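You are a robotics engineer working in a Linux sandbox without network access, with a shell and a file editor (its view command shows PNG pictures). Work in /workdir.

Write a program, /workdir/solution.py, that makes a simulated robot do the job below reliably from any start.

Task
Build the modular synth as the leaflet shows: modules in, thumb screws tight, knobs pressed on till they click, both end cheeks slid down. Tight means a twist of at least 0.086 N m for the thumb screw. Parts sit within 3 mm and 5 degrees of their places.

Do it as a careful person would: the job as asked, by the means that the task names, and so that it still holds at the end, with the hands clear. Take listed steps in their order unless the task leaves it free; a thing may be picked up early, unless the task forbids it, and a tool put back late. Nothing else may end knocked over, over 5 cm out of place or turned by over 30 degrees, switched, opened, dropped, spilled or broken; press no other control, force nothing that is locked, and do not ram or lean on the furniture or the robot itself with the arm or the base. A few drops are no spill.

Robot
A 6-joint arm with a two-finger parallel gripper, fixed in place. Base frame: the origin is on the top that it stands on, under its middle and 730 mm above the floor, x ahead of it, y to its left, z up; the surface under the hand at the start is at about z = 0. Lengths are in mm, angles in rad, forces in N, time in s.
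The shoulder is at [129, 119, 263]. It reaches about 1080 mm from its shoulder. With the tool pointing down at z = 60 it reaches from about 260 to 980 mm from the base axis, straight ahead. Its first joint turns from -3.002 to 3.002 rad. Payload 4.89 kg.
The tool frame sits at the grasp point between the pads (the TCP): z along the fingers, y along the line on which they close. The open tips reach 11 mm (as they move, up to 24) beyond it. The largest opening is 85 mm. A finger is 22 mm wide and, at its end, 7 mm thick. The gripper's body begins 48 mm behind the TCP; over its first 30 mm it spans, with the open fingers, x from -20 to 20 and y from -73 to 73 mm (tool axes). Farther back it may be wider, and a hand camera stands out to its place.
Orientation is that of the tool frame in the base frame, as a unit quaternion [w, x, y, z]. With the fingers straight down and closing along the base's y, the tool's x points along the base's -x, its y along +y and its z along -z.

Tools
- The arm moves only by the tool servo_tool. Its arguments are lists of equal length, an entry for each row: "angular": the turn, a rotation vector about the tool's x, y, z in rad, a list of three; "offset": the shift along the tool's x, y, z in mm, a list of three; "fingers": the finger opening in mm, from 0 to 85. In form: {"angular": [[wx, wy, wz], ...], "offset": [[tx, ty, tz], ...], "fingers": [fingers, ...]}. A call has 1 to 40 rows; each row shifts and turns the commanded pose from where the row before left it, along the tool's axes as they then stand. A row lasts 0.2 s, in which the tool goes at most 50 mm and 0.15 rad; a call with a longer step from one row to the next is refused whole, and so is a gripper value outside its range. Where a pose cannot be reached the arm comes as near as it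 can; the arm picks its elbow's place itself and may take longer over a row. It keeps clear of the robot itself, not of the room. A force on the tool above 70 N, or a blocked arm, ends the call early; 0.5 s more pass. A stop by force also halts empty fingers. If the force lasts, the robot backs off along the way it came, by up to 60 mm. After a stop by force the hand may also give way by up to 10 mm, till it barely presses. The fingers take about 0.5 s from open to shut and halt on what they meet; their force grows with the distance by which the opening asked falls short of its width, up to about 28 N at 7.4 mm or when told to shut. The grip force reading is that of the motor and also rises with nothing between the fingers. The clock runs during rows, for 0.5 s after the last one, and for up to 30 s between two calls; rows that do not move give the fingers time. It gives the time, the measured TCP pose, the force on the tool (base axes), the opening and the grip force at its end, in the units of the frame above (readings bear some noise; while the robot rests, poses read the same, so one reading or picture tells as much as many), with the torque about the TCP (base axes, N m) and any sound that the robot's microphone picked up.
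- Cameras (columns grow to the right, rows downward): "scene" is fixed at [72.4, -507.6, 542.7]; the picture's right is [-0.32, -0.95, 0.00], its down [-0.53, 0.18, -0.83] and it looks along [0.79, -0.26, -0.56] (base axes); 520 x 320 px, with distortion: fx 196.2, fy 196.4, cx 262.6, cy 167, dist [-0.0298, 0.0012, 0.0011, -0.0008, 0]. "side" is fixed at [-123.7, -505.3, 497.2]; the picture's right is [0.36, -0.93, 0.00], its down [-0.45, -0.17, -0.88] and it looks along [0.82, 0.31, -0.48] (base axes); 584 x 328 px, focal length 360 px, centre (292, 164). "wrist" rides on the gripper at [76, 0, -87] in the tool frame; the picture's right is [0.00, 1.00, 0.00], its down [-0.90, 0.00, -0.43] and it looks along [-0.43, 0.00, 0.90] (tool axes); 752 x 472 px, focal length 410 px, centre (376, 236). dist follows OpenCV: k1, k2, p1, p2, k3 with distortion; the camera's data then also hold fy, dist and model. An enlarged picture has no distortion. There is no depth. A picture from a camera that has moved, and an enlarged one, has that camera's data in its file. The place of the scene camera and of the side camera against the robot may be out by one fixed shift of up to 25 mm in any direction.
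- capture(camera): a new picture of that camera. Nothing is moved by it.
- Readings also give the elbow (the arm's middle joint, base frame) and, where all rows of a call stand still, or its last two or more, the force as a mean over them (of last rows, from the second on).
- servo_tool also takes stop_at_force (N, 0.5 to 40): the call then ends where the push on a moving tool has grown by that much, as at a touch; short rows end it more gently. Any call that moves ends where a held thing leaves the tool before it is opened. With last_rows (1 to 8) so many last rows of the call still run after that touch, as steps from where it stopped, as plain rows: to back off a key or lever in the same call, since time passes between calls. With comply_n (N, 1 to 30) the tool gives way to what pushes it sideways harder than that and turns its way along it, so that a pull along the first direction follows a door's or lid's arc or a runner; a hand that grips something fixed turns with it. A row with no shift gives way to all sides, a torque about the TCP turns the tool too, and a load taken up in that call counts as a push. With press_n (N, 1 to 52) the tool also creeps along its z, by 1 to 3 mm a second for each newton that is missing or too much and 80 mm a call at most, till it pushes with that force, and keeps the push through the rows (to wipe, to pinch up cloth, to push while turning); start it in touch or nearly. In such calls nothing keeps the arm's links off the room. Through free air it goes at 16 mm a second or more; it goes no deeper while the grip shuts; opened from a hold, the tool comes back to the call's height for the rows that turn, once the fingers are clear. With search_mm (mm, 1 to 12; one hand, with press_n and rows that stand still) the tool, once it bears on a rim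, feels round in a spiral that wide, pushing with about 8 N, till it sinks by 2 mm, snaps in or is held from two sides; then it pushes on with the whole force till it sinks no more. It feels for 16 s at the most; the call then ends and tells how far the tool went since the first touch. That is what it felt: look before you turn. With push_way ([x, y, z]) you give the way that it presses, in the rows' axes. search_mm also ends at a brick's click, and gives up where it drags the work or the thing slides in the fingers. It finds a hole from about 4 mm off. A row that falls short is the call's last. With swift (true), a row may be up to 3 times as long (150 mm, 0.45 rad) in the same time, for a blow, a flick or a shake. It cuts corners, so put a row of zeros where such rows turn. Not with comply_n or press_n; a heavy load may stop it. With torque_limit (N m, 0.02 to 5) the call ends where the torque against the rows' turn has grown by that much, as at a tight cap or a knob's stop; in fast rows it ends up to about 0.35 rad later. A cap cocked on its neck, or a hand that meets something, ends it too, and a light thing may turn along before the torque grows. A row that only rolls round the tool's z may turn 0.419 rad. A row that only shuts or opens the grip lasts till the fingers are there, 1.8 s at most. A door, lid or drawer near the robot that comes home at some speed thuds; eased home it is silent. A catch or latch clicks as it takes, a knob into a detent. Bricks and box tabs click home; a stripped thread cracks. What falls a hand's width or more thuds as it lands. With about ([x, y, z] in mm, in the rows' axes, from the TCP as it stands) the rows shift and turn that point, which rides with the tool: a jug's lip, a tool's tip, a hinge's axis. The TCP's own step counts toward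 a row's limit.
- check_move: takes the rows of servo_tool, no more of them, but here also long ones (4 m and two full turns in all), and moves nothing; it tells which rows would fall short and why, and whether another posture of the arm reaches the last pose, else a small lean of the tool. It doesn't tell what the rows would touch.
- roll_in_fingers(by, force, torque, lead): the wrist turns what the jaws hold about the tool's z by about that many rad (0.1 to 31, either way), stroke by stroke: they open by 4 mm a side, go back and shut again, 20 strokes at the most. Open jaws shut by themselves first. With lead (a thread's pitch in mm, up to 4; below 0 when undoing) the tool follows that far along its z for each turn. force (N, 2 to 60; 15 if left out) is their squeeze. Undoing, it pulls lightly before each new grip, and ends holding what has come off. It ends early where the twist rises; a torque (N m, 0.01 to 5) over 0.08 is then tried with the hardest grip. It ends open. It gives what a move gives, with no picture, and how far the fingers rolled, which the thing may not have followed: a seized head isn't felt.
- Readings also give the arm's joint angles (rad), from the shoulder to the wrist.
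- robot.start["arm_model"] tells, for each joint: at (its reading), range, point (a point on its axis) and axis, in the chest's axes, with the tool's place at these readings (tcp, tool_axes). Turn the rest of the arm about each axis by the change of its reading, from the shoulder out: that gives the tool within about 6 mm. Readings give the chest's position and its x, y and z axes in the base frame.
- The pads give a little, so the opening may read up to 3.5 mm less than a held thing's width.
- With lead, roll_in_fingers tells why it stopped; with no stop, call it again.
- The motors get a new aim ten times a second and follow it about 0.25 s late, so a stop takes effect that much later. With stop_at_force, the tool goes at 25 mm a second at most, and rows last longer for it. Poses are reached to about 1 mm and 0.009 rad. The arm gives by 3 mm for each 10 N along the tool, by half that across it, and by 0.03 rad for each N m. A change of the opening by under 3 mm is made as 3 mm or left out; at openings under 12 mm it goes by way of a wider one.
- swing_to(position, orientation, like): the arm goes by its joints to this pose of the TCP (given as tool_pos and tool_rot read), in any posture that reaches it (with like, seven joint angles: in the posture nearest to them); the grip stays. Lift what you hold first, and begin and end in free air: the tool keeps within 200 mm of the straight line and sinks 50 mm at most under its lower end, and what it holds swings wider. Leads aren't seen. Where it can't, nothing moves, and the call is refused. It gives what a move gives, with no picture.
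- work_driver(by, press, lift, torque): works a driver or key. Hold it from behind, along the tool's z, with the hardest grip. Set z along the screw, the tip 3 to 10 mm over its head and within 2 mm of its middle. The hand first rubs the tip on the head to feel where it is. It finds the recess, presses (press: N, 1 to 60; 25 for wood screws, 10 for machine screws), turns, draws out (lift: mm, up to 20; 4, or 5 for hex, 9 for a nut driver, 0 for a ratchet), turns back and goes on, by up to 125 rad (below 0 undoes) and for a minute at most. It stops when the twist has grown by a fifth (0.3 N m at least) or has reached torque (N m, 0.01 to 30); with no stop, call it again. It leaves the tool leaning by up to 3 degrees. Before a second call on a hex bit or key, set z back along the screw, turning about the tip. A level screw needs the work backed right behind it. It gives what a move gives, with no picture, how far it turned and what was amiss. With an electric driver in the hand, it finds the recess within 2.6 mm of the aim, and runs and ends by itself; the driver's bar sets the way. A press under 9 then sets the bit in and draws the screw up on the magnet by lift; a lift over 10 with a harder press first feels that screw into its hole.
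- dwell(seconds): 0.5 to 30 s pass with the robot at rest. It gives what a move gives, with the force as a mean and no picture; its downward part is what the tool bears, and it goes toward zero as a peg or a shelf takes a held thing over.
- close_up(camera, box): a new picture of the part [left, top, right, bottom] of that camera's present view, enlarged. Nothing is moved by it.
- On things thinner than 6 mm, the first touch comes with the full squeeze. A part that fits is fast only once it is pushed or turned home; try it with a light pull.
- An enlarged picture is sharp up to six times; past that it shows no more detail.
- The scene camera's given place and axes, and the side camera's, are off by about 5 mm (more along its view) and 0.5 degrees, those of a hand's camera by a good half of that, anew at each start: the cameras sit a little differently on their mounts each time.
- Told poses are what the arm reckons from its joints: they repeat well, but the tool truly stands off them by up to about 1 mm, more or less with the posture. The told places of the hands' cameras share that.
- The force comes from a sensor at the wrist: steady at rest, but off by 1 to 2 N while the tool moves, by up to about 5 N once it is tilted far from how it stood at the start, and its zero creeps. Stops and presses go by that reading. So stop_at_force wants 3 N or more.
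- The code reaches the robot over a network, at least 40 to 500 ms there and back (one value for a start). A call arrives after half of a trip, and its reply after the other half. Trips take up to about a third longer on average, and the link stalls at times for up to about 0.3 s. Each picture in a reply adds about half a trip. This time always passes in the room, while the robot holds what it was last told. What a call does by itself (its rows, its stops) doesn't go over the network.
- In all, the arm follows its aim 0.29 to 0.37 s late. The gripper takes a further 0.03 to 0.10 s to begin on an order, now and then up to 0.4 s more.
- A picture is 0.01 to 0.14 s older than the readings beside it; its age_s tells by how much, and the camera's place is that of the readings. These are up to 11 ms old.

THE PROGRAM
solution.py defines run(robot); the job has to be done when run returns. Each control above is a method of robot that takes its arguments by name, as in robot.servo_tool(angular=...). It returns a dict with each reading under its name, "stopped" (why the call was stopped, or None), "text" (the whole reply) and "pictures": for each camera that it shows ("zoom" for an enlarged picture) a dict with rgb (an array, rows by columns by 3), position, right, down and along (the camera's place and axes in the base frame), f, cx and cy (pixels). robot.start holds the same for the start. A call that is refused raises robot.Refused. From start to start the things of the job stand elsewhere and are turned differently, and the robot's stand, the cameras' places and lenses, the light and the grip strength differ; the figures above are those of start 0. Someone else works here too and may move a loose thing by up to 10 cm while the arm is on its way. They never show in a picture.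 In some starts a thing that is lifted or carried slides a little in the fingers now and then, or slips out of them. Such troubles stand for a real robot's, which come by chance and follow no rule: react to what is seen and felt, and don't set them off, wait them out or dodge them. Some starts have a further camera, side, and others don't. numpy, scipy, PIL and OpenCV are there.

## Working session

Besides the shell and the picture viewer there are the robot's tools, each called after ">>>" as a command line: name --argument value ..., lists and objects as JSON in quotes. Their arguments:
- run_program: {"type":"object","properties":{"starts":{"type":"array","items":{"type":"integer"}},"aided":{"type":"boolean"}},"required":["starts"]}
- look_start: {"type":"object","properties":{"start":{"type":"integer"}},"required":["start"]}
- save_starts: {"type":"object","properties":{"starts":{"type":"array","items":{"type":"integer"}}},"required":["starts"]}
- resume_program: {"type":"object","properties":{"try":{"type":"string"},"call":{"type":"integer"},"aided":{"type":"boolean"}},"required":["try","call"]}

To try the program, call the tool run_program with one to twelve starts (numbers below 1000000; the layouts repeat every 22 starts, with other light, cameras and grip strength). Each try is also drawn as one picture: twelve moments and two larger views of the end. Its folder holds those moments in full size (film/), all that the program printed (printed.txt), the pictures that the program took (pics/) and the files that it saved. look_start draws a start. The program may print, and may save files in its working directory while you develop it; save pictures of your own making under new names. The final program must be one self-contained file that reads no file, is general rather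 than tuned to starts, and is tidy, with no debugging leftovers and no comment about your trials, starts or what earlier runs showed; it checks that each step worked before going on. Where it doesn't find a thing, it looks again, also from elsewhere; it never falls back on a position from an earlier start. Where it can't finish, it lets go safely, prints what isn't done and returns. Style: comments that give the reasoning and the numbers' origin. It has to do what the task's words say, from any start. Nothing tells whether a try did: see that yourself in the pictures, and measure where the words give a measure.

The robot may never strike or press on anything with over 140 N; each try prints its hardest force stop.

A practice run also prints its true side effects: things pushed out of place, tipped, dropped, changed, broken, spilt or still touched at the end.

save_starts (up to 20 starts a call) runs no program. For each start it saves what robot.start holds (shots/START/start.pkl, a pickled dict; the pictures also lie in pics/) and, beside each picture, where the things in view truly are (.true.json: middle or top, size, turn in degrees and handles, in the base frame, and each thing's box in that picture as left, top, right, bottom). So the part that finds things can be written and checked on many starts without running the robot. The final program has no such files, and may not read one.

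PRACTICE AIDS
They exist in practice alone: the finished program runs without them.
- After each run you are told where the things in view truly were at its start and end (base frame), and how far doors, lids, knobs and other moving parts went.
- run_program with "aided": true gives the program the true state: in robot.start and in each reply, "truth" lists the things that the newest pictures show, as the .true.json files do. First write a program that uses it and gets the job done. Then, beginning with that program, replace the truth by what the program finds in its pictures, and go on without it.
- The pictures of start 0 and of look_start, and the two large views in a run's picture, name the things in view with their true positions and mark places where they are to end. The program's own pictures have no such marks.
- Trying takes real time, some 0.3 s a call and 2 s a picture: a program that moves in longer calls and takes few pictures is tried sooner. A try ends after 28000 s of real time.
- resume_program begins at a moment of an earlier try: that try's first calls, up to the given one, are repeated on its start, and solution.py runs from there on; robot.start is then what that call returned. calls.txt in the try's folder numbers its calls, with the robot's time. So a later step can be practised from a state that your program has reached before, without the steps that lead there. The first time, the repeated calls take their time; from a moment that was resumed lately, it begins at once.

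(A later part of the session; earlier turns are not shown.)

```bash
cd /workdir && sed -n 716,1060p solution.py
```

```text
# ------------------------------------------------------------------------------------------------
# Finding: colours, seen from several sides and laid on level maps, tell where to measure
# ------------------------------------------------------------------------------------------------

# A colour is a middle and a spread of Picture.tints. Taken against the table's, the two hues stay
# within a few hundredths under any light; the brightness varies with shadow and gloss.
COLOURS = {
    "table": ((0.005, 0, -0.25), (0.06, 0.115, 1.1)),
    "strip": ((0.085, -0.09, 0), (0.05, 0.09, 0.7)),
    "oscillator": ((-0.13, 0.24, 0.4), (0.08, 0.12, 0.75)),
    "filter": ((-0.11, 0.22, -1.0), (0.1, 0.14, 0.55)),
    "envelope": ((-0.07, 0.07, 0.35), (0.05, 0.09, 0.5)),
    "amplifier": ((-0.72, 0.26, -0.5), (0.4, 0.2, 0.8)),
    "cheek": ((0.17, -0.04, -0.85), (0.11, 0.2, 0.8)),
    "screw": ((0.13, -0.85, -0.3), (0.25, 0.5, 1.3)),
    "red knob": ((0.8, 0.15, -0.4), (0.45, 0.3, 1.0)),
    "yellow knob": ((0.08, -0.85, -0.2), (0.25, 0.5, 1.3)),
    "blue knob": ((-0.52, 0.72, -0.3), (0.3, 0.35, 1.0)),
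    "white knob": ((-0.1, 0.18, 0.25), (0.08, 0.13, 0.75)),
}

# The leaflet's order, bay by bay, with the knobs that match each module's rings.
MODULES = ("oscillator", "filter", "envelope", "amplifier")
KNOBS = ("red knob", "yellow knob", "blue knob", "white knob")
GOLDEN = ("screw", "yellow knob")

# A true part has a merit of 0.35 to 0.7. What is over FAINT is worth a closer look.
FAINT, SURE = 0.17, 0.35

# The maps cover what the arm can reach in front of it and to its right, where the work is laid out.
CELL = 2.0
MAP_X, MAP_Y = np.arange(40, 1240, CELL), np.arange(-800, 200, CELL)


def level(z, coarse=1):
    return np.stack(np.meshgrid(MAP_X[::coarse], MAP_Y[::coarse], [z]), axis=-1)[:, :, 0]


def matches(field, halves, count, is_round=False, yaws=None):
    """The best places for a patch that is high in the field and low round it: (score, x, y, yaw)."""
    size = int((np.hypot(*halves) + 14) / CELL)
    x, y = np.meshgrid(*[np.arange(-size, size + 1) * CELL] * 2)
    scores, turns = np.full(field.shape, -1.0, np.float32), np.zeros(field.shape)
    for yaw in [0.0] if is_round else np.arange(0, 180, 4) * DEG if yaws is None else yaws:
        along, across = x * np.cos(yaw) + y * np.sin(yaw), y * np.cos(yaw) - x * np.sin(yaw)
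        beyond = np.hypot(x, y) - halves[0] if is_round else np.maximum(abs(along) - halves[0], abs(across) - halves[1])
        inside, around = beyond < 0, (beyond > 3) & (beyond < 11)
        score = cv2.filter2D(field, -1, inside / inside.sum() - around / around.sum(), borderType=cv2.BORDER_CONSTANT)
        turns[score > scores] = yaw
        scores = np.maximum(scores, score)
    found = []
    for _ in range(count):
        row, column = np.unravel_index(scores.argmax(), scores.shape)
        found.append((scores[row, column], MAP_X[column], MAP_Y[row], turns[row, column]))
        cv2.circle(scores, (column, row), int(max(0.7 * max(halves), 18) / CELL), -1, -1)
    return found


class Survey:
    """Pictures from high up. Pixels that are explained are struck out, so they cannot mislead."""

    def __init__(self, pictures):
        self.pictures = pictures
        self.open = [~np.any([picture.silhouette(blind, 4) for blind in picture.blinds], axis=0)
                     for picture in pictures]
        self.struck = []
        self.wood = [picture.likeness(COLOURS["table"]) for picture in pictures]

    def strike(self, thing, margin=2):
        self.struck.append(thing)
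        for picture, mask in zip(self.pictures, self.open):
            mask &= ~picture.silhouette(thing, margin)

    def votes(self, images, points):
        """For each point, the sum of the images over the open pixels that show it, and their number."""
        both = [np.nan_to_num(picture.sample(points, np.dstack([image * mask, mask]).astype(np.float32)))
                for picture, image, mask in zip(self.pictures, images, self.open)]
        return np.moveaxis(np.sum(both, axis=0), -1, 0)

    def field(self, name, z):
        """A map of the share of views that see a colour (None: any but wood) at height z. Only true heights line up."""
        images = [picture.likeness(COLOURS[name]) if name else 1 - wood
                  for picture, wood in zip(self.pictures, self.wood)]
        yes, views = self.votes(images, level(z))
        return yes / (views + 0.3)


class Room:
    """What stands round the work: two walls, the leaflet, and whatever else is on the table."""

    def __init__(self, survey):
        yes, views = survey.votes(survey.wood, level(0))
        bare = ndimage.binary_opening(yes > 0.45 * views + 0.1, iterations=3)
        labels = ndimage.label(bare)[0]
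        bare = labels == np.bincount(labels[bare]).argmax()
        # The table stands in a corner. The floor beside it is wooden too, but seems to end nearer.
        self.far = np.percentile(np.where(bare, MAP_X, -np.inf).max(axis=1)[bare.any(axis=1)], 75)
        self.side = np.percentile(np.where(bare.T, MAP_Y, np.inf).min(axis=1)[bare.any(axis=0)], 10)
        for picture, mask in zip(survey.pictures, survey.open):
            ground = picture.ground()
            mask &= (ground[..., 0] < self.far - 3) & (ground[..., 1] > self.side + 3)
        self.leaflet = self.find_leaflet(survey)
        self.bare, self.heights = bare, np.zeros(level(0, 2).shape[:2])

    def find_leaflet(self, survey):
        """The leaflet stands with its foot near the side wall. Its lower edge runs nearly along x."""
        field = survey.field(None, 0) * (MAP_Y < self.side + LEAFLET_FOOT + 40)[:, None]
        _, x, _, _ = matches(field, (LEAFLET_HALF, LEAFLET_FOOT / 2), 1, yaws=[0.0])[0]
        # The table behind it is in shadow and may pass for a part of it, so its edges decide.
        feet = [flat(x + aside, self.side + LEAFLET_FOOT, 0) @ turn(LEAFLET_LEAN * X) for aside in (-70, 0, 70)]
        twists = [[40, 0, 0, 0, 0, 0], [0, 20, 0, 0, 0, 0], [0, 0, 0, 0, 0, 0.07]]
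        fits = [fit(Thing("leaflet", LEAFLET, foot), survey.pictures, [], twists, foot[:3, 3], 30) for foot in feet]
        leaflet = max(fits, key=lambda fitted: support(fitted, survey.pictures, []))
        base = Shape([box(span(LEAFLET_HALF), (-LEAFLET_FOOT, 0), (0, 2))])
        survey.strike(leaflet, 4)
        survey.strike(Thing("base", base, leaflet.frame @ turn(-LEAFLET_LEAN * X)), 4)
        return leaflet

    def note_clutter(self, survey):
        """Heights of what is left unexplained. Where any view sees the table through a place, it is empty."""
        yes, views = survey.votes(survey.wood, level(0))
        standing = ndimage.binary_opening((yes < 0.3) & (views > 0.9), np.ones((2, 2)))[::2, ::2]
        # A known thing's dark shadow is no clutter.
        for thing in (thing for thing in survey.struck if thing.shape is not LEAFLET):
            standing[standing] = thing.gap(level(thing.middle[2], 2)[standing]) > 10
            # The table under it will be bare once it is taken away.
            self.bare[~self.bare] = thing.gap(level(thing.middle[2])[~self.bare]) < 15
        for z in [*range(10, 60, 10), *range(60, 281, 20)]:
            self.heights[standing] = z + 12
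            standing &= survey.votes(survey.wood, level(z, 2))[0] < 0.3
        self.heights = ndimage.maximum_filter(self.heights, 5)

    def height(self, points):
        cells = np.rint((points[:, 1::-1] - (MAP_Y[0], MAP_X[0])) / (2 * CELL)).astype(int)
        return self.heights[tuple(np.clip(cells, 0, np.array(self.heights.shape) - 1).T)]


def paint(thing, pictures, others):
    """How well a thing's silhouette agrees with the patch of its colour, from 0 to 1."""
    area = coloured = both = 0.0
    steps = np.linspace(-1, 1, 26) * (thing.shape.radius + 4)
    for picture in pictures:
        sight = unit(thing.middle - picture.eye)
        across = unit(np.cross(sight, picture.camera[:3, 1]))
        grid = steps[:, None, None] * across + steps[:, None] * np.cross(sight, across)
        points = thing.middle + grid.reshape(-1, 3)
        points = points[picture.shows(points, thing, others)]
        if len(points):
            behind = points + 2 * (points - picture.eye)
            inside = thing.hides(picture.eye, behind, 0)
            # A toppled module shows its bare can rather than its panel.
            plain = thing.shape is MODULE and thing.frame[2, 2] < 0.7
            like = abs(plain - picture.likeness(COLOURS["table" if plain else thing.name], points))
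            like *= thing.hides(picture.eye, behind, 6)
            area, coloured, both = area + inside.sum(), coloured + like.sum(), both + like[inside].sum()
    return both ** 2 / max(area * coloured, 100)


def merit(thing, pictures, others):
    """Edges and colour together. Gloss can wash out a cheek's colour, but nothing else has its outline."""
    edges = support(thing, pictures, others)
    return max(edges * paint(thing, pictures, others), 2.5 * (edges - 0.57) * (thing.shape is CHEEK))


def turned_round(thing, axis=Z):
    """A thing turned by half a turn about one of its own axes, through its middle."""
    return thing.at(twisted(thing.frame, thing.middle, np.r_[0, 0, 0, np.pi * thing.frame[:3, :3] @ axis]))


def evidence(thing, pictures, others):
    """How many more of a thing's edge samples are borne out than the 0.3 that chance would bear out."""
    return (borne_out(thing, pictures, others) - 0.3).sum()


def find_skiff(survey, shape):
    """The skiff is the largest patch of anything but wood. Which end is which is left open."""
    found = []
    for score, x, y, yaw in matches(survey.field(None, 40) ** 3, (112, 69), 4):
        skiff = fit_resting(Thing("skiff", shape, flat(x, y, yaw)), survey.pictures, [], reach=18)
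        found.append((score * support(skiff, survey.pictures, []), skiff))
    return best(found)[1]


def hole_depth(skiff, pictures):
    """How much darker than the rail the holes show. The pins on the other rail are about as bright."""
    depths = []
    for picture, x in itertools.product(pictures, BAYS):
        shades = picture.sample(apply(skiff.frame, [(x + aside, HOLE_Y, RAIL_TOP) for aside in (0, -7, 7)]))
        depths.append(shades[1:].mean() - shades[0].mean())
    return np.nanmedian(depths)


def floor_at(x, y, things):
    """The height of what a small part at x, y lies on: a module's panel, the strip or the table."""
    tops = [(thing, thing.frame[2, 3] + {MODULE: PANEL_TOP, STRIP: STRIP_TOP}[thing.shape])
            for thing in things if thing.shape in (MODULE, STRIP)]
    return max((top for thing, top in tops if thing.gap(np.array([[x, y, top - 1]]))[0] < 1), default=0.0)


def small_poses(name, x, y, others):
    """The ways in which a knob or a screw can rest with its bulk at x, y, in lists of like ones."""
    shape, floor = SCREW if name == "screw" else KNOB, floor_at(x, y, others)
    ways = [[flat(x, y, yaw, floor) @ rest for yaw in np.arange(0, 360, 20 if abs(rest[2, 2]) < 0.9 else 360) * DEG]
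            for [rest] in RESTS[shape]]
    holes = [other.frame @ shift((along, 0, STRIP_TOP - 10))
             for other in others if other.shape is STRIP for along in STRIP_HOLES]
    ways += [[hole] for hole in holes if shape is SCREW and np.hypot(hole[0, 3] - x, hole[1, 3] - y) < 20]
    return [[Thing(name, shape, frame) for frame in frames] for frames in ways]


def best_of(guesses, pictures, others, reach, tries=3):
    """Fit the guesses whose colour agrees best, and return the best one with its merit."""
    guesses = sorted(guesses, key=lambda guess: -paint(guess, pictures, others))[:tries]
    fitted = [fit_resting(guess, pictures, others, reach) for guess in guesses]
    return best((merit(thing, pictures, others), thing) for thing in fitted)


def notch_evidence(cheek, picture, others):
    """How many more sight lines through the open end of a cheek's slot miss its wood than meet it.

    The slot's own edges are dark on dark, but its end cuts a plain notch into the outline.
    """
    total, eye, wood = 0.0, picture.eye, Thing("wood", SLOTTED, cheek.frame)
    for x, z in itertools.product((-7, -5.5, -4), (1.2, 2.5, 4)):
        inside = apply(cheek.frame, [(x, y, z) for y in (-16, -8, 0, 8, 16)])
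        beside = apply(cheek.frame, [(x, y, z) for y in (-36, -28, 28, 36)])
        inside = inside[picture.shows(inside, cheek, others) & ~wood.hides(eye, 2 * inside - eye, 0.8)]
        if len(inside):
            # Wood against wood differs by under 0.1, and against the table by 0.4 or more.
            contrast = np.linalg.norm(picture.sample(inside) - np.median(picture.sample(beside), axis=0), axis=1)
            total += np.nansum(np.clip(contrast / 0.25 - 1, -1, 1))
    return total


def either_end(part, pictures, others):
    """A part whose outline is the same from both ends, fitted the right way round, with its merit.

    Each picture is fitted by itself, for the arm's pose is told wrongly by up to 1 mm, anew in each.
    """
    def ends_of(thing):
        return [thing] + [turned_round(thing, axis) for axis in {MODULE: [Z], CHEEK: [Z, X, Y], KNOB: [X]}[thing.shape]]

    # Parts seldom land upside down, so it takes a few samples more to believe that.
    leads = np.array([4.0 * (end.stage == 0) for end in ends_of(part)])
    fits = []
    for picture in pictures:
        seen = fit_resting(part, [picture], others, 8)
        fits.append([fit_resting(end, [picture], others, 2) for end in ends_of(seen)])
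        leads += [evidence(end, [picture], others) for end in fits[-1]]
        if part.shape is CHEEK:
            leads += [2 * notch_evidence(end, picture, others) for end in fits[-1]]
    chosen = [ends[leads.argmax()] for ends in fits]
    return best((merit(end, [picture], others), end) for end, picture in zip(chosen, pictures))


def identify(module, pictures, others):
    """A module in the way of resting that its edges bear out best. Only an upright one shows its name."""
    if module.stage > 0:
        spot = flat(*module.bulk[:2], np.arctan2(-module.frame[0, 1], module.frame[1, 1]))
        fits = [fit_resting(module.at(spot @ rest), pictures, others, 10) for rest in itertools.chain(*RESTS[MODULE])]
        module = max(fits, key=lambda fitted: evidence(fitted, pictures, others))
    named = [Thing(name, MODULE, module.frame) for name in (MODULES if module.stage == 0 else [module.name])]
    return max(named, key=lambda guess: paint(guess, pictures, others))


def colour_middle(name, point, picture):
    """The middle of the patch of a part's colour that shows nearest to a point, at the point's height."""
    steps = np.stack(np.meshgrid(*[np.arange(-14.0, 15)] * 2, [0.0]), axis=-1).reshape(-1, 3)
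    for _ in range(4):
        like = np.nan_to_num(picture.likeness(COLOURS[name], point + steps))
        point = point + like @ steps / (like.sum() + 1)
    return point


def find_large(survey, name, others):
    """The best match for an upright module, cheek or strip, with its merit."""
    patches = {"cheek": (CHEEK, 35, (8, 69)), "strip": (STRIP, STRIP_TOP, (100, 18))}
    shape, z, halves = patches.get(name, (MODULE, PANEL_TOP, (25, 64)))
    guesses = [Thing(name, shape, flat(x, y, yaw)) for _, x, y, yaw in matches(survey.field(name, z) ** 2, halves, 2)]
    return best_of(guesses, survey.pictures, others, 12)


def find_toppled(survey, name, others):
    """The best match for a module or a cheek that rests in any other way, with its merit."""
    shape, found = CHEEK if name == "cheek" else MODULE, []
    for rest in itertools.chain(*RESTS[shape][1:]):
        size = np.ptp(apply(rest, shape.points), axis=0)
        field = survey.field(name if shape is CHEEK else None, 0.6 * size[2]) ** 2
        guesses = [Thing(name, shape, flat(x, y, yaw) @ rest) for _, x, y, yaw in matches(field, 0.47 * size[:2], 3)]
        found.append(best_of(guesses, survey.pictures, others, 12, tries=1))
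    return best(found)


def find_small(name, x, y, pictures, others):
    """The best match for a knob or a screw near x, y. Brass and yellow differ in shape alone."""
    ways = [guesses for name in (GOLDEN if name in GOLDEN else [name]) for guesses in small_poses(name, x, y, others)]
    return best(best_of(guesses, pictures, others, 4) for guesses in ways)


def spot_small(survey, wanted, floor, others, where=True):
    """Likely screws and knobs of the wanted kinds, with their merits, in the part of a level that is marked."""
    for name, count in collections.Counter(GOLDEN[0] if name in GOLDEN else name for name in wanted).items():
        if name in ("screw", *KNOBS):
            spots = matches(survey.field(name, floor + 9) * where, (8, 8), count + 2, True)
            yield from (find_small(name, x, y, survey.pictures, others) for score, x, y, _ in spots if score > 0.2)


def find_strays(pictures, wanted, skiff, others):
    """Screws and knobs that have fallen onto the panels. Printed rings share their colours, so only sure ones count."""
    survey, on_skiff = Survey(pictures), skiff.gap(level(RAIL_TOP).reshape(-1, 3)).reshape(len(MAP_Y), -1) < 8
    for thing in (thing for thing in others if thing.shape.flanks):
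        survey.strike(thing)
    return [part for worth, part in spot_small(survey, wanted, RAIL_TOP, others, on_skiff) if worth > SURE]


def find_parts(survey, wanted, others):
    """The strip, if there is one, and what may be the wanted parts, the likeliest first."""
    found, missing = [], []

    def known():
        return others + [part for _, part in found]

    def keep(worth, part, least):
        if worth > least:
            found.append((worth, part))
            survey.strike(part, 3)
        return worth > least

    for name in wanted:
        if name in (*MODULES, "cheek") and not keep(*find_large(survey, name, known()), SURE):
            missing.append(name)
    worth, strip = find_large(survey, "strip", known())
    strips = [strip] * bool(worth > FAINT)
    for name in missing:
        keep(*best([find_large(survey, name, known()), find_toppled(survey, name, known())]), FAINT)
    for worth, part in list(spot_small(survey, wanted, 0, known() + strips)):
        keep(worth, part, FAINT)
    for strip in strips:
        survey.strike(strip, 3)
    return next(iter(strips), None), [part for _, part in sorted(found, key=lambda pair: -pair[0])]


# ------------------------------------------------------------------------------------------------
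# Planning: where the hand can go, and how it can hold a part both where it lies and where it belongs
# ------------------------------------------------------------------------------------------------
```

```bash
cd /workdir && sed -n 1058,1525p solution.py
```

```text
# ------------------------------------------------------------------------------------------------
# Planning: where the hand can go, and how it can hold a part both where it lies and where it belongs
# ------------------------------------------------------------------------------------------------

# Where each shape can be gripped: the middle of the grip, the axis of closing (None for any way
# across a round thing), the width, how far below that middle the pads may end, and a cost.
GRIPS = {
    MODULE: [((0, 0, 38), X, 12, (7,), 0.0), ((0, 0, 41), Y, 22, (9, 6), 0.8)],
    CHEEK: [((0, y, 49), X, 16, (8,), abs(y) / 60) for y in (-8, 8, -24, 24, -42, 42)],
    SCREW: [((0, 0, 21), None, 16, (7, 4), 0.0), ((0, 0, 12), Z, 24, (7,), 1.0)],
    KNOB: [((0, 0, 10), None, 19, (6, 4), 0.0), ((0, 0, 8.5), Z, 17, (7,), 1.0)],
}

# A module on its side is stood up by its handle's upper corner; any deeper, the fingers meet the shafts.
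CORNER_GRIPS = [((x, 0, 45.5), Y, 22, (5, 4), 0.0) for x in span(3)]

PITCHES = np.array([0, 6, -6, 12, -12, 24, -24, 35, -35, 45, -45, 54, -54]) * DEG

# The robot's own base plate, and the space beside it that no camera has looked into.
BASE = Shape([box((-200, 165), span(225), (0, 110))])
STAND = Shape([*BASE.solids, box((-400, 70), (-900, 0), (0, 300))])

# The radius of the forearm and the wrist, and the room round them. From its own parts, the robot
# keeps their middle line farther away.
BALL, BALL_ROOM, OWN_ROOM = 40.0, 12.0, 62.0

# Nothing loose is higher than the skiff with its knobs, 75 mm, wherever someone may have put it.
CLEAR_HEIGHT = 90.0

# A pose high over the middle of the table, from which every other one is easy to get to.
HUB = shift((550, -180, 330)) @ downward(-0.4)

# A place for a part: its pose, how far above that the fingers let go, the turns that do as well, and
# whether it is a seat, where the aim has to be measured and corrected.
Place = collections.namedtuple("Place", "frame let_go leeway is_seat", defaults=[False])
Grasp = collections.namedtuple("Grasp", "tool hover lifted opening width held askew")


class World:
    """All that is known to stand on the table, and the questions that a move has to ask of it."""

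    def __init__(self, kinematics):
        self.kinematics = kinematics
        self.room = self.skiff = self.strip = None
        self.loose, self.filled = [], []
        # Tool poses that have failed in the present step, whatever the cause was.
        self.barred = []
        # The share of the usual room that is kept round the arm and between the fingers and a part.
        self.caution = 1.0
        # A module has a little play in its bay, and takes its shafts and its hole along.
        self.offsets = collections.defaultdict(pose)

    @property
    def modules(self):
        return sum(seat.shape is MODULE for seat in self.filled)

    @property
    def assembly(self):
        return Thing("skiff", skiff_with(self.modules), self.skiff.frame)

    def wanted(self, seats):
        return [seat.name for seat in seats if seat not in self.filled]

    def around_assembly(self):
        return self.loose + [self.seated(seat) for seat in self.filled if seat.shape is not MODULE]

    def seated(self, seat):
        # A screw has to pass both the panel's hole and the rail's.
        offset = between(pose(), self.offsets[seat.host or seat], 0.5 if seat.shape is SCREW else 1)
        return Thing(seat.name, seat.shape, self.skiff.frame @ offset @ seat.frame)

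    def place_of(self, seat):
        return Place(self.seated(seat).frame, seat.way[-1][1], spins(24 if seat.shape.flanks else 1), True)

    def things(self, but=None):
        known = [self.room and self.room.leaflet, self.skiff, self.strip, *self.loose]
        return [thing for thing in known if thing and thing is not but] + [
            self.seated(seat) for seat in self.filled if seat is not but]

    def arm_balls(self, joints):
        """The middles of balls that stand for the upper arm, the forearm and the wrist's two elbows."""
        tool, elbow, end, across = self.kinematics.chain(joints)
        aside = self.kinematics.sideways * across
        knee, wrist = end + aside, tool[:3, 3] - self.kinematics.tool * tool[:3, 2]
        return (np.linspace(self.kinematics.shoulder, elbow, 8) + aside,
                np.array([*np.linspace(elbow, end, 8)[2:], end - 25 * across, end + 30 * unit(end - elbow)]),
                np.array([end + 60 * across, knee, knee - 25 * unit(wrist - knee), wrist, wrist - 25 * tool[:3, 2]]))

    def spare(self, tool, opening, things, held=None, ease=0.0):
        """By how much the arm, the hand and what it holds clear everything, up to 15 mm.

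        The robot keeps clear of itself anyway, so on the way it may come closer to itself by ease.
        """
        joints = self.kinematics.solve(tool)
        if joints is None or any(distance(tool, bad) < 20 and angle_between(tool, bad) < 0.2 for bad in self.barred):
            return -np.inf
        hand = hand_at(round(opening))
        points, room = apply(tool, hand.points), self.caution * hand.room
        upper, fore, wrist = self.arm_balls(joints)
        balls = np.vstack([fore, wrist])
        own = min(spatial.distance.cdist(upper, points).min() - OWN_ROOM / 2,
                  spatial.distance.cdist(fore, points).min(), BASE.gap(balls).min())
        least = min(15.0, own - OWN_ROOM + ease, (points[:, 2] - hand.floor).min())
        if held is not None:
            points = np.vstack([points, apply(tool @ held.frame, held.shape.points)])
            # A part that lies against something may slide along it as it is lifted.
            room = np.r_[room, np.full(len(held.shape.points), -0.7)]
        if self.room:
            rims = (balls[:, None] + BALL * np.array([X, -X, Y, -Y, -Z])).reshape(-1, 3)
            least = min(least, (points[:, 2] - self.room.height(points) - room).min(),
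                        (rims[:, 2] - self.room.height(rims)).min())
        points, room = np.vstack([points, balls]), np.r_[room, np.full(len(balls), BALL + self.caution * BALL_ROOM)]
        near = points[:, 0] - room < STAND.high[0] + 15
        least = min(least, (STAND.gap(points[near]) - room[near]).min(initial=np.inf))
        if self.room:
            walls = np.minimum(self.room.far - points[:, 0], points[:, 1] - self.room.side) - 3
            least = min(least, (np.minimum(walls, points[:, 2]) - room).min())
        low = points[:, 2] - room
        for thing in things:
            middle = thing.middle
            near = low < middle[2] + thing.shape.radius + 15
            near[near] = np.linalg.norm(points[near] - middle, axis=1) < thing.shape.radius + room[near] + 15
            if least >= 0 and near.any():
                least = min(least, (thing.gap(points[near]) - room[near]).min())
        return least

    def spare_along(self, poses, opening, things, held=None, ease=0.0):
        least = np.inf
        for tool in poses:
            least = min(least, self.spare(tool, opening, things, held, ease))
            if least < 0:
                break
        return least

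    def sweep(self, joints, goal, step):
        """Poses at most step mm apart that take the joints evenly to a goal."""
        target = self.kinematics.solve(goal)
        for count in itertools.count(max(1, int(distance(self.kinematics.chain(joints)[0], goal) / step))):
            poses = [self.kinematics.chain(angles)[0] for angles in np.linspace(joints, target, count + 1)]
            if all(distance(*pair) < step and angle_between(*pair) < 0.14 for pair in zip(poses, poses[1:])):
                return poses[1:-1] + [goal]

    def raised(self, tool, opening, held, height):
        """The pose straight above, with all of the hand over a height; drawn in where reach demands."""
        lowest = apply(tool, hand_at(round(opening)).points)[:, 2].min()
        if held is not None:
            lowest = min(lowest, apply(tool @ held.frame, held.shape.points)[:, 2].min())
        for inward in (0, 15, 40, 80, 140):
            above = shift(max(height - lowest, 0) * Z - inward * unit(tool[:3, 3] * (1, 1, 0))) @ tool
            if self.kinematics.solve(above) is not None:
                return above
        return None

    def route(self, tool, joints, goal, opening, held):
        """Poses that lead up, across and down to a goal without touching anything."""
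        things = self.things()
        if self.kinematics.solve(goal) is None:
            raise Blocked("a pose is out of reach")
        # Where the hand starts among things, it is enough that rising makes matters no worse.
        at_start = min(self.spare(tool, opening, things, held, 5) - 1, 0)
        for height in (CLEAR_HEIGHT, 170, 280):
            first, last = (self.raised(end, opening, held, height) for end in (tool, goal))
            if first is None or last is None:
                continue
            up, down = straight(tool, first, 30), straight(last, goal, 22)
            if (min((self.spare(row, opening, things, held, 5) for row in up), default=0) < at_start
                    or self.spare_along(down[:-1], opening, things, held, 5) < 0):
                continue
            # The way across keeps 4 mm to spare, unless one of its ends has less.
            needed = np.clip(min(self.spare(end, opening, things, held, 9) for end in (first, last)) - 1, 0, 4)
            # A slanting hand that spins would sweep its camera through the forearm; an upright one does not.
            # Near a wall, the hand has room to turn only once it is drawn in.
            for stops in ([last], [righted(last), last], [righted(first), righted(last), last], [HUB, last],
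                          [drawn_in(first), drawn_in(last), last], [drawn_in(first), HUB, drawn_in(last), last]):
                starts = [self.kinematics.solve(stop) for stop in [first, *stops]]
                starts[0] = starts[0] if up else joints
                if any(start is None for start in starts):
                    continue
                across = [row for start, stop in zip(starts, stops) for row in self.sweep(start, stop, 45)]
                halves = [between(*pair, 0.5) for pair in zip(across, across[1:])]
                if self.spare_along(across[1:-1] + halves, opening, things, held, 9) >= needed:
                    return up + across + down
        raise Blocked("there is no free way for the arm")

    def views(self, thing, away):
        """Free poses from which the camera sees a thing, clear above the fingertips, with their worth."""
        things, outward = self.things(), np.arctan2(thing.middle[1], thing.middle[0])
        others = [other for other in things if distance(other.frame, thing.frame) > 0.1]
        for aside, pitch in itertools.product(np.arange(-2.5, 2.6, 0.5), (0.05, -0.3, -0.6)):
            tool = aimed_at(thing.middle, outward + aside, pitch, away)
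            if self.spare(tool, 85, things) >= 10:
                eye = apply(tool, CAMERA_AT)
                seen = in_sight(eye, thing.outline(eye)[0], thing, others).mean()
                yield tool, unit(thing.middle - eye), seen - 0.03 * abs(aside) + 0.05 * pitch

    def ways_to(self, place, held, width, things, enough=np.inf):
        """Tool poses that set a held thing in a place, with their spare room, the best first."""
        found = []
        for tool, fall in poses_for(place, held, width):
            above = [shift(rise * Z) @ tool for rise in (0, 12, 35, 80)]
            spare = min(self.spare(tool, width, things), self.spare_along(above, width + LET_GO, things))
            # An elbow that is bent by 0.5 rad keeps 25 mm of reach in hand.
            if spare >= 0 and self.kinematics.solve(tool)[2] > 0.5 * place.is_seat:
                # A wrist near the middle of its range leaves room to correct the aim.
                found.append((min(spare, 4) - 0.4 * abs(self.kinematics.solve(tool)[5]) - fall, tool))
                if len(found) >= enough:
                    break
        return [tool for _, tool in sorted(found, key=lambda pair: -pair[0])]

    def grasps(self, part, askew, place=None):
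        """The grasps that reach a part and lift it without touching anything else, the best first.

        With a place, only those that can turn the part as it has to lie there.
        """
        others, waiting = self.things(but=part), []
        everything, extras = others + [part], (16, 10, 6, 6 * self.caution)
        for cost, tool, width, held in sorted(grips_on(part, askew), key=lambda grip: grip[0]):
            while waiting and waiting[0][0] <= cost:
                yield heapq.heappop(waiting)[2]
            if place and next(poses_for(place, held, width), None) is None:
                continue
            if self.spare(tool, width + extras[-1], others) < 0 or self.spare(tool, width, others) < 0:
                continue
            extra = next((extra for extra in extras if self.spare(tool, width + extra, everything) >= 0), None)
            if extra is None:
                continue
            back = -tool[:3, 2]
            ways = [[shift(far * way) @ tool for far in APPROACH] for way in (unit(back + Z), back, Z)]
            spare, hover = best((min(self.spare_along(way, width + extra, everything), 4), way[-1]) for way in ways)
            lifts = [[shift(UNSEAT * Z + far * way) @ tool for far in LIFT] for way in (Z, unit(back + Z), back)]
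            lifted = next((lift[-1] for lift in lifts if self.spare_along(lift, width, others, held) >= 0), None)
            if spare >= 0 and lifted is not None:
                # Neighbours may stand up to 3 mm off where they were seen, so a tight way in is a risk.
                cost += 0.25 * (4 - spare) + 0.02 * (16 - extra) + 0.1 * abs(self.kinematics.solve(tool)[5])
                heapq.heappush(waiting, (cost, id(tool), Grasp(tool, hover, lifted, width + extra, width, held, askew)))
        yield from (grasp for _, _, grasp in sorted(waiting))

    def serves(self, grasp, place, things):
        """Whether the arm can get to a grasp, and with it can set the part in a place."""
        with contextlib.suppress(Blocked):
            return (self.ways_to(place, grasp.held, grasp.width, things, enough=1)
                    and self.route(HUB, self.kinematics.solve(HUB), grasp.hover, grasp.opening, None))
        return False

    def direct_grasp(self, part, place):
        things = self.things(but=part)
        grasps = itertools.islice(self.grasps(part, False, place), 40 if part.stage == 0 else 0)
        return next((grasp for grasp in grasps if self.serves(grasp, place, things)), None)

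    def any_grasps(self, part, place=None):
        return itertools.chain(self.grasps(part, False, place), self.grasps(part, True, place))

    @contextlib.contextmanager
    def without(self, *parts):
        loose, self.loose = self.loose, [thing for thing in self.loose if thing not in parts]
        yield
        self.loose = loose

    def blockers(self, part, place):
        """The loose parts nearby without which a part could be brought nearer to its place."""
        def in_the_way(*others):
            with self.without(*others):
                return self.relay(part, place) is not None

        # The hand and its camera take up about 170 mm round a part.
        gaps = {other: other.gap(part.points).min()
                for other in self.loose if other is not part and other.name != "clutter"}
        near = sorted((other for other in gaps if gaps[other] < 170), key=gaps.get)
        if not near or not in_the_way(*near):
            return []
        return [other for other in near if in_the_way(other)] or near

    def free_spots(self, but):
        """Bare places on the table with the most room round them, where the arm works easily."""
        points = level(5, 10).reshape(-1, 3)
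        # Wood farther than this from the side wall may be the floor: the table is 800 mm deep.
        bare = self.room.bare & (MAP_Y < self.room.side + 780)[:, None]
        room = np.minimum(CELL * ndimage.distance_transform_edt(bare)[::10, ::10].ravel(), 130)
        for thing in self.things(but):
            room = np.minimum(room, thing.gap(points))
        # Near the wall the hand is cramped, and near the open edge a part that slips may roll off the table.
        outlying = np.abs(points[:, 1] - self.room.side - 480)
        awkward = np.abs(np.hypot(points[:, 0], points[:, 1]) - 620)
        worth = room - 0.15 * awkward - 0.3 * outlying
        spots = []
        for index in np.argsort(-worth)[:300]:
            if all(np.linalg.norm(points[index, :2] - spot[:2]) > 70 for spot in spots):
                spots.append(np.r_[points[index, :2], room[index]])
        return spots[:4]

    def stopovers(self, shape, rest, spots):
        """Places on the table, at the spots that have room enough, for a shape that rests in one way."""
        turns = [0] if shape.flanks and abs(rest[2, 2]) > 0.9 else [0, 1, -1, 2, -2, 3, -3, 4]
        leeway = spins(12 if shape.flanks else 1)
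        # A module that is let go within 30 degrees of lying on its side comes to lie so.
        if shape is MODULE and abs(rest[2, 2]) < 0.5:
            leeway += [twisted(pose(), shape.bulk, np.r_[0, 0, 0, angle * Y]) for angle in span(17 * DEG)]
        return [Place(flat(x, y, np.arctan2(y, x) + (4 + eighths) * np.pi / 4) @ rest, 1.0, leeway)
                for x, y, room in spots for eighths in turns if room > shape.radius + 5]

    def leads_on(self, part, place, stopover):
        """Whether a part at a stopover could be taken to its place, or else be turned to an earlier stage."""
        with self.without(part):
            part = part.at(stopover.frame)
            if part.stage == 0:
                # It will come to rest a little off, one way or the other.
                misses = np.outer((-1, 1), (3, 3, 0, 0, 0, 5 * DEG))
                return all(self.direct_grasp(part.at(twisted(part.frame, part.bulk, miss)), place) for miss in misses)
            return any(self.moves(part, part.stage - 1, [(*part.bulk[:2], np.inf)], 3))

    def moves(self, part, stage, spots, tries):
        """Pairs of a grasp and a stopover at which it can leave a part resting at a stage."""
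        things = self.things(but=part)
        for rest in RESTS[part.shape][stage]:
            stopovers = self.stopovers(part.shape, rest, spots)
            grasps = list(itertools.islice(self.any_grasps(part, stopovers[0]), tries)) if stopovers else []
            for stopover in stopovers:
                able = (grasp for grasp in grasps if self.serves(grasp, stopover, things))
                yield from ((grasp, stopover) for grasp in itertools.islice(able, 1))

    def relay(self, part, place):
        """A grasp and a stopover that bring a part as much nearer to its place as one move can, or None."""
        spots = self.free_spots(part)
        for stage in range(len(RESTS[part.shape]))[:part.stage + 1]:
            for grasp, stopover in self.moves(part, stage, spots, 12):
                if distance(stopover.frame, part.frame) > 12 and self.leads_on(part, place, stopover):
                    return grasp, stopover
        return None

    def last_resorts(self, part):
        """Places on the table for a part that is to be set down just as it hangs in the hand."""
        hanging = shift(-np.r_[part.middle[:2], part.points[:, 2].min()]) @ part.frame
        for (x, y, _), yaw in itertools.product(self.free_spots(None), np.array([0, 1, -1, 2]) * np.pi / 2):
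            yield Place(flat(x, y, yaw) @ hanging, 1.0, spins(1))


CAMERA_AT = np.array([76.3, 0.0, -87.0])
# The line of sight through row 170 of the wrist picture, in tool axes; the fingertips stay below row 290.
CLEAR_SIGHT = np.array([-np.sin(0.285), 0.0, np.cos(0.285)])
# The distances from a grasp at which the way in and the way out are checked. The last ones are their ends.
APPROACH, LIFT = (4, 9, 14, 20, 27, 35, 44, 55, 70, 85), (0, 15, 35, 70)
# A screw stands 10 mm deep in the strip, so every lift begins straight up.
UNSEAT = 13.0
# The fingers let go by opening this much more than the part's width.
LET_GO = 8.0


def aimed_at(point, yaw, pitch, away):
    """The tool pose from which the camera sees a point from so far away, clear of the fingers."""
    return shift(point) @ downward(yaw, pitch) @ shift(-CAMERA_AT - away * CLEAR_SIGHT)


def righted(tool):
    """The pose with the same TCP and the fingers swung straight down."""
    axis = np.cross(tool[:3, 2], -Z)
    return twisted(tool, tool[:3, 3], np.r_[0, 0, 0, unit(axis) * np.arccos(np.clip(-tool[2, 2], -1, 1))])


def drawn_in(tool):
    """The pose a quarter of the way to the hub, without a turn."""
    return shift((HUB - tool)[:3, 3] / 4) @ tool


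def between(first, second, share):
    moved = first @ turn(share * turn_between(first, second))
    moved[:3, 3] += share * (second[:3, 3] - first[:3, 3])
    return moved


def straight(first, second, step):
    """Poses along a straight line, without the first one; none if the two are the same."""
    rows = max(distance(first, second) / step, angle_between(first, second) / 0.12)
    count = int(np.ceil(rows - 1e-6))
    return [between(first, second, (index + 1) / count) for index in range(count)]


def poses_for(place, held, width):
    """The tool poses from which a held thing can be let go into a place, and how far it then falls."""
    hands = [hand_at(round(opening)) for opening in (width, width + LET_GO)]
    for leeway in place.leeway:
        tool = place.frame @ leeway @ inverse(held.frame)
        # Seen at less than 12 degrees, a hole in a panel shrinks to a line. Seen from on top, a screw's
        # head hides its tip.
        sight = unit(apply(tool, CAMERA_AT) - place.frame[:3, 3])
        if place.is_seat and (sight[2] < np.sin(12 * DEG) or held.shape is SCREW and tool[2, 0] > 0.25):
            continue
        # The hand slants by 57 degrees at most. A part that it has turned over may have to fall the last
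        # bit, for the fingers then end lower than the part does.
        if tool[2, 2] < -0.55:
            lowest = min(apply(tool, held.points)[:, 2].min(),
                         *((apply(tool, hand.points)[:, 2] - hand.floor).min() for hand in hands))
            if lowest > -11:
                yield shift(max(place.let_go, 0.3 - lowest) * Z) @ tool, max(-lowest, 0)


def spins(count):
    return [turn(2 * np.pi * index / count * Z) for index in range(count)]


def grip_across(part):
    """A grip like those of GRIPS across the middle of a long part, however it lies."""
    points, across = part.points[abs(part.shape.points[:, 1]) < PAD_HALF + 1], unit(np.cross(part.frame[:3, 1], Z))
    aside = points @ across
    # The pads have to reach down to the widest place on either side.
    height = min(points[side * aside > (side * aside).max() - 4, 2].mean() for side in (-1, 1))
    middle = part.middle + ((aside.min() + aside.max()) / 2 - part.middle @ across) * across
    middle[2] = height
    return apply(inverse(part.frame), middle), across @ part.frame[:3, :3], np.ptp(aside), (7, 3), 1.0


def grips_on(part, askew):
    """Every way to close the fingers on a resting part: (cost, tool pose, width, the part in the tool).

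    Where room or reach runs out, a grip may be askew or off the pads' middle. The part then swings
    round to the pads, or at least is held well enough to be set down in a better place.
    """
    axes, is_round, floor = part.frame[:3, :3], bool(part.shape.flanks), part.points[:, 2].min()
    upright = abs(axes[2, 2]) > 0.9
    swivels = (0,) if is_round and upright else (0, 12, -12, 24, -24, 36, -36) if is_round else (0, 10, -10, 20, -20)
    rolls = (0, 7, -7, 14, -14) + (21, -21) * is_round
    # Swivel and roll in degrees, and a shift along the pads in mm.
    slants = [(0, 0, 0)]
    if askew:
        slants = [*itertools.product(swivels, rolls, [0]),
                  *itertools.product(swivels, [0], (4.5, -4.5, 8, -8) * is_round)][1:]
    grips = GRIPS[part.shape]
    if not is_round and part.stage > 0 and abs(axes[2, 1]) < 0.7:
        grips = grips + [grip_across(part)] + CORNER_GRIPS * (part.shape is MODULE)
    for middle, axis, width, depths, cost in grips:
        middle, across = apply(part.frame, middle), unit(np.cross(axes[:, 2], Z)) if axis is None else axes @ axis
        if abs(across[2]) > 0.5:
            continue
        yaws = np.arctan2(across[1], across[0]) + np.array([-0.5, 0.5]) * np.pi
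        yaws = np.arange(24) * np.pi / 12 if axis is None and upright else yaws
        depths = np.minimum(depths[:1] if askew else depths, middle[2] - floor - 1)
        for yaw, pitch, depth in itertools.product(yaws, PITCHES, dict.fromkeys(depths)):
            # The pad's lowest corner ends depth under the grip's middle, and at the middle's height
            # the pad reaches equally far ahead of it and behind it.
            slope, ahead = abs(pitch) + 1e-6, heading(yaw) * (1 if pitch <= 0 else -1)
            behind = depth * np.tan(slope)
            half = (min(depth / np.tan(slope), 2 * PAD_HALF / np.cos(slope) - behind) + behind) / 2
            tips = middle + (PAD_HALF * np.cos(slope) + behind - half) * ahead + (PAD_HALF * np.sin(slope) - depth) * Z
            square = shift(tips) @ downward(yaw, pitch) @ shift(-tip_depth(width) * Z)
            # The hand rolls with a part that leans sideways.
            lean = np.cross(square[:3, 1], across) * (square[:3, 1] @ across) * (axis is not None)
            square = twisted(square, middle, np.r_[0, 0, 0, lean])
            # A lying screw is best taken at a slant, with the camera on top: a quarter turn then stands
            # it up with the hand slanting the other way, and the camera sees it from the side.
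            # The more it slants now, the steeper the camera will look down on the hole.
            strain = 3 * abs(pitch - PITCHES.max()) if part.shape is SCREW and not upright else abs(pitch)
            price = cost + 0.1 * (depths[0] - depth) + 0.2 * max(-pitch, 0) + strain
            # The camera sees both ends of a cheek only if its middle is a little to the camera's side.
            price += 0.3 * (part.shape is CHEEK and apply(inverse(square), part.middle)[0] < 0)
            for swivel, roll, aside in (slant for slant in slants if abs(slant[2]) < half - 2.5 or not slant[2]):
                shifted = shift(aside * ahead) @ square
                # The lower finger has to stay off the table.
                rise = (width / 2 + 11) * np.sin(abs(roll) * DEG)
                rise = max(rise - (middle[2] - floor - depth - 1), 0) if is_round else rise / 2
                tool = twisted(shifted, middle, np.r_[rise * Z, roll * DEG * heading(yaw)])
                tool = twisted(tool, middle, np.r_[0, 0, 0, swivel * DEG * Z])
                skew = abs(swivel) + 3 * abs(roll) + 3 * abs(aside)
                yield price + skew / 15, tool, width, part.at(inverse(shifted) @ part.frame)


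# ------------------------------------------------------------------------------------------------
# The arm: moves, the gripper and the wrist camera
# ------------------------------------------------------------------------------------------------
```

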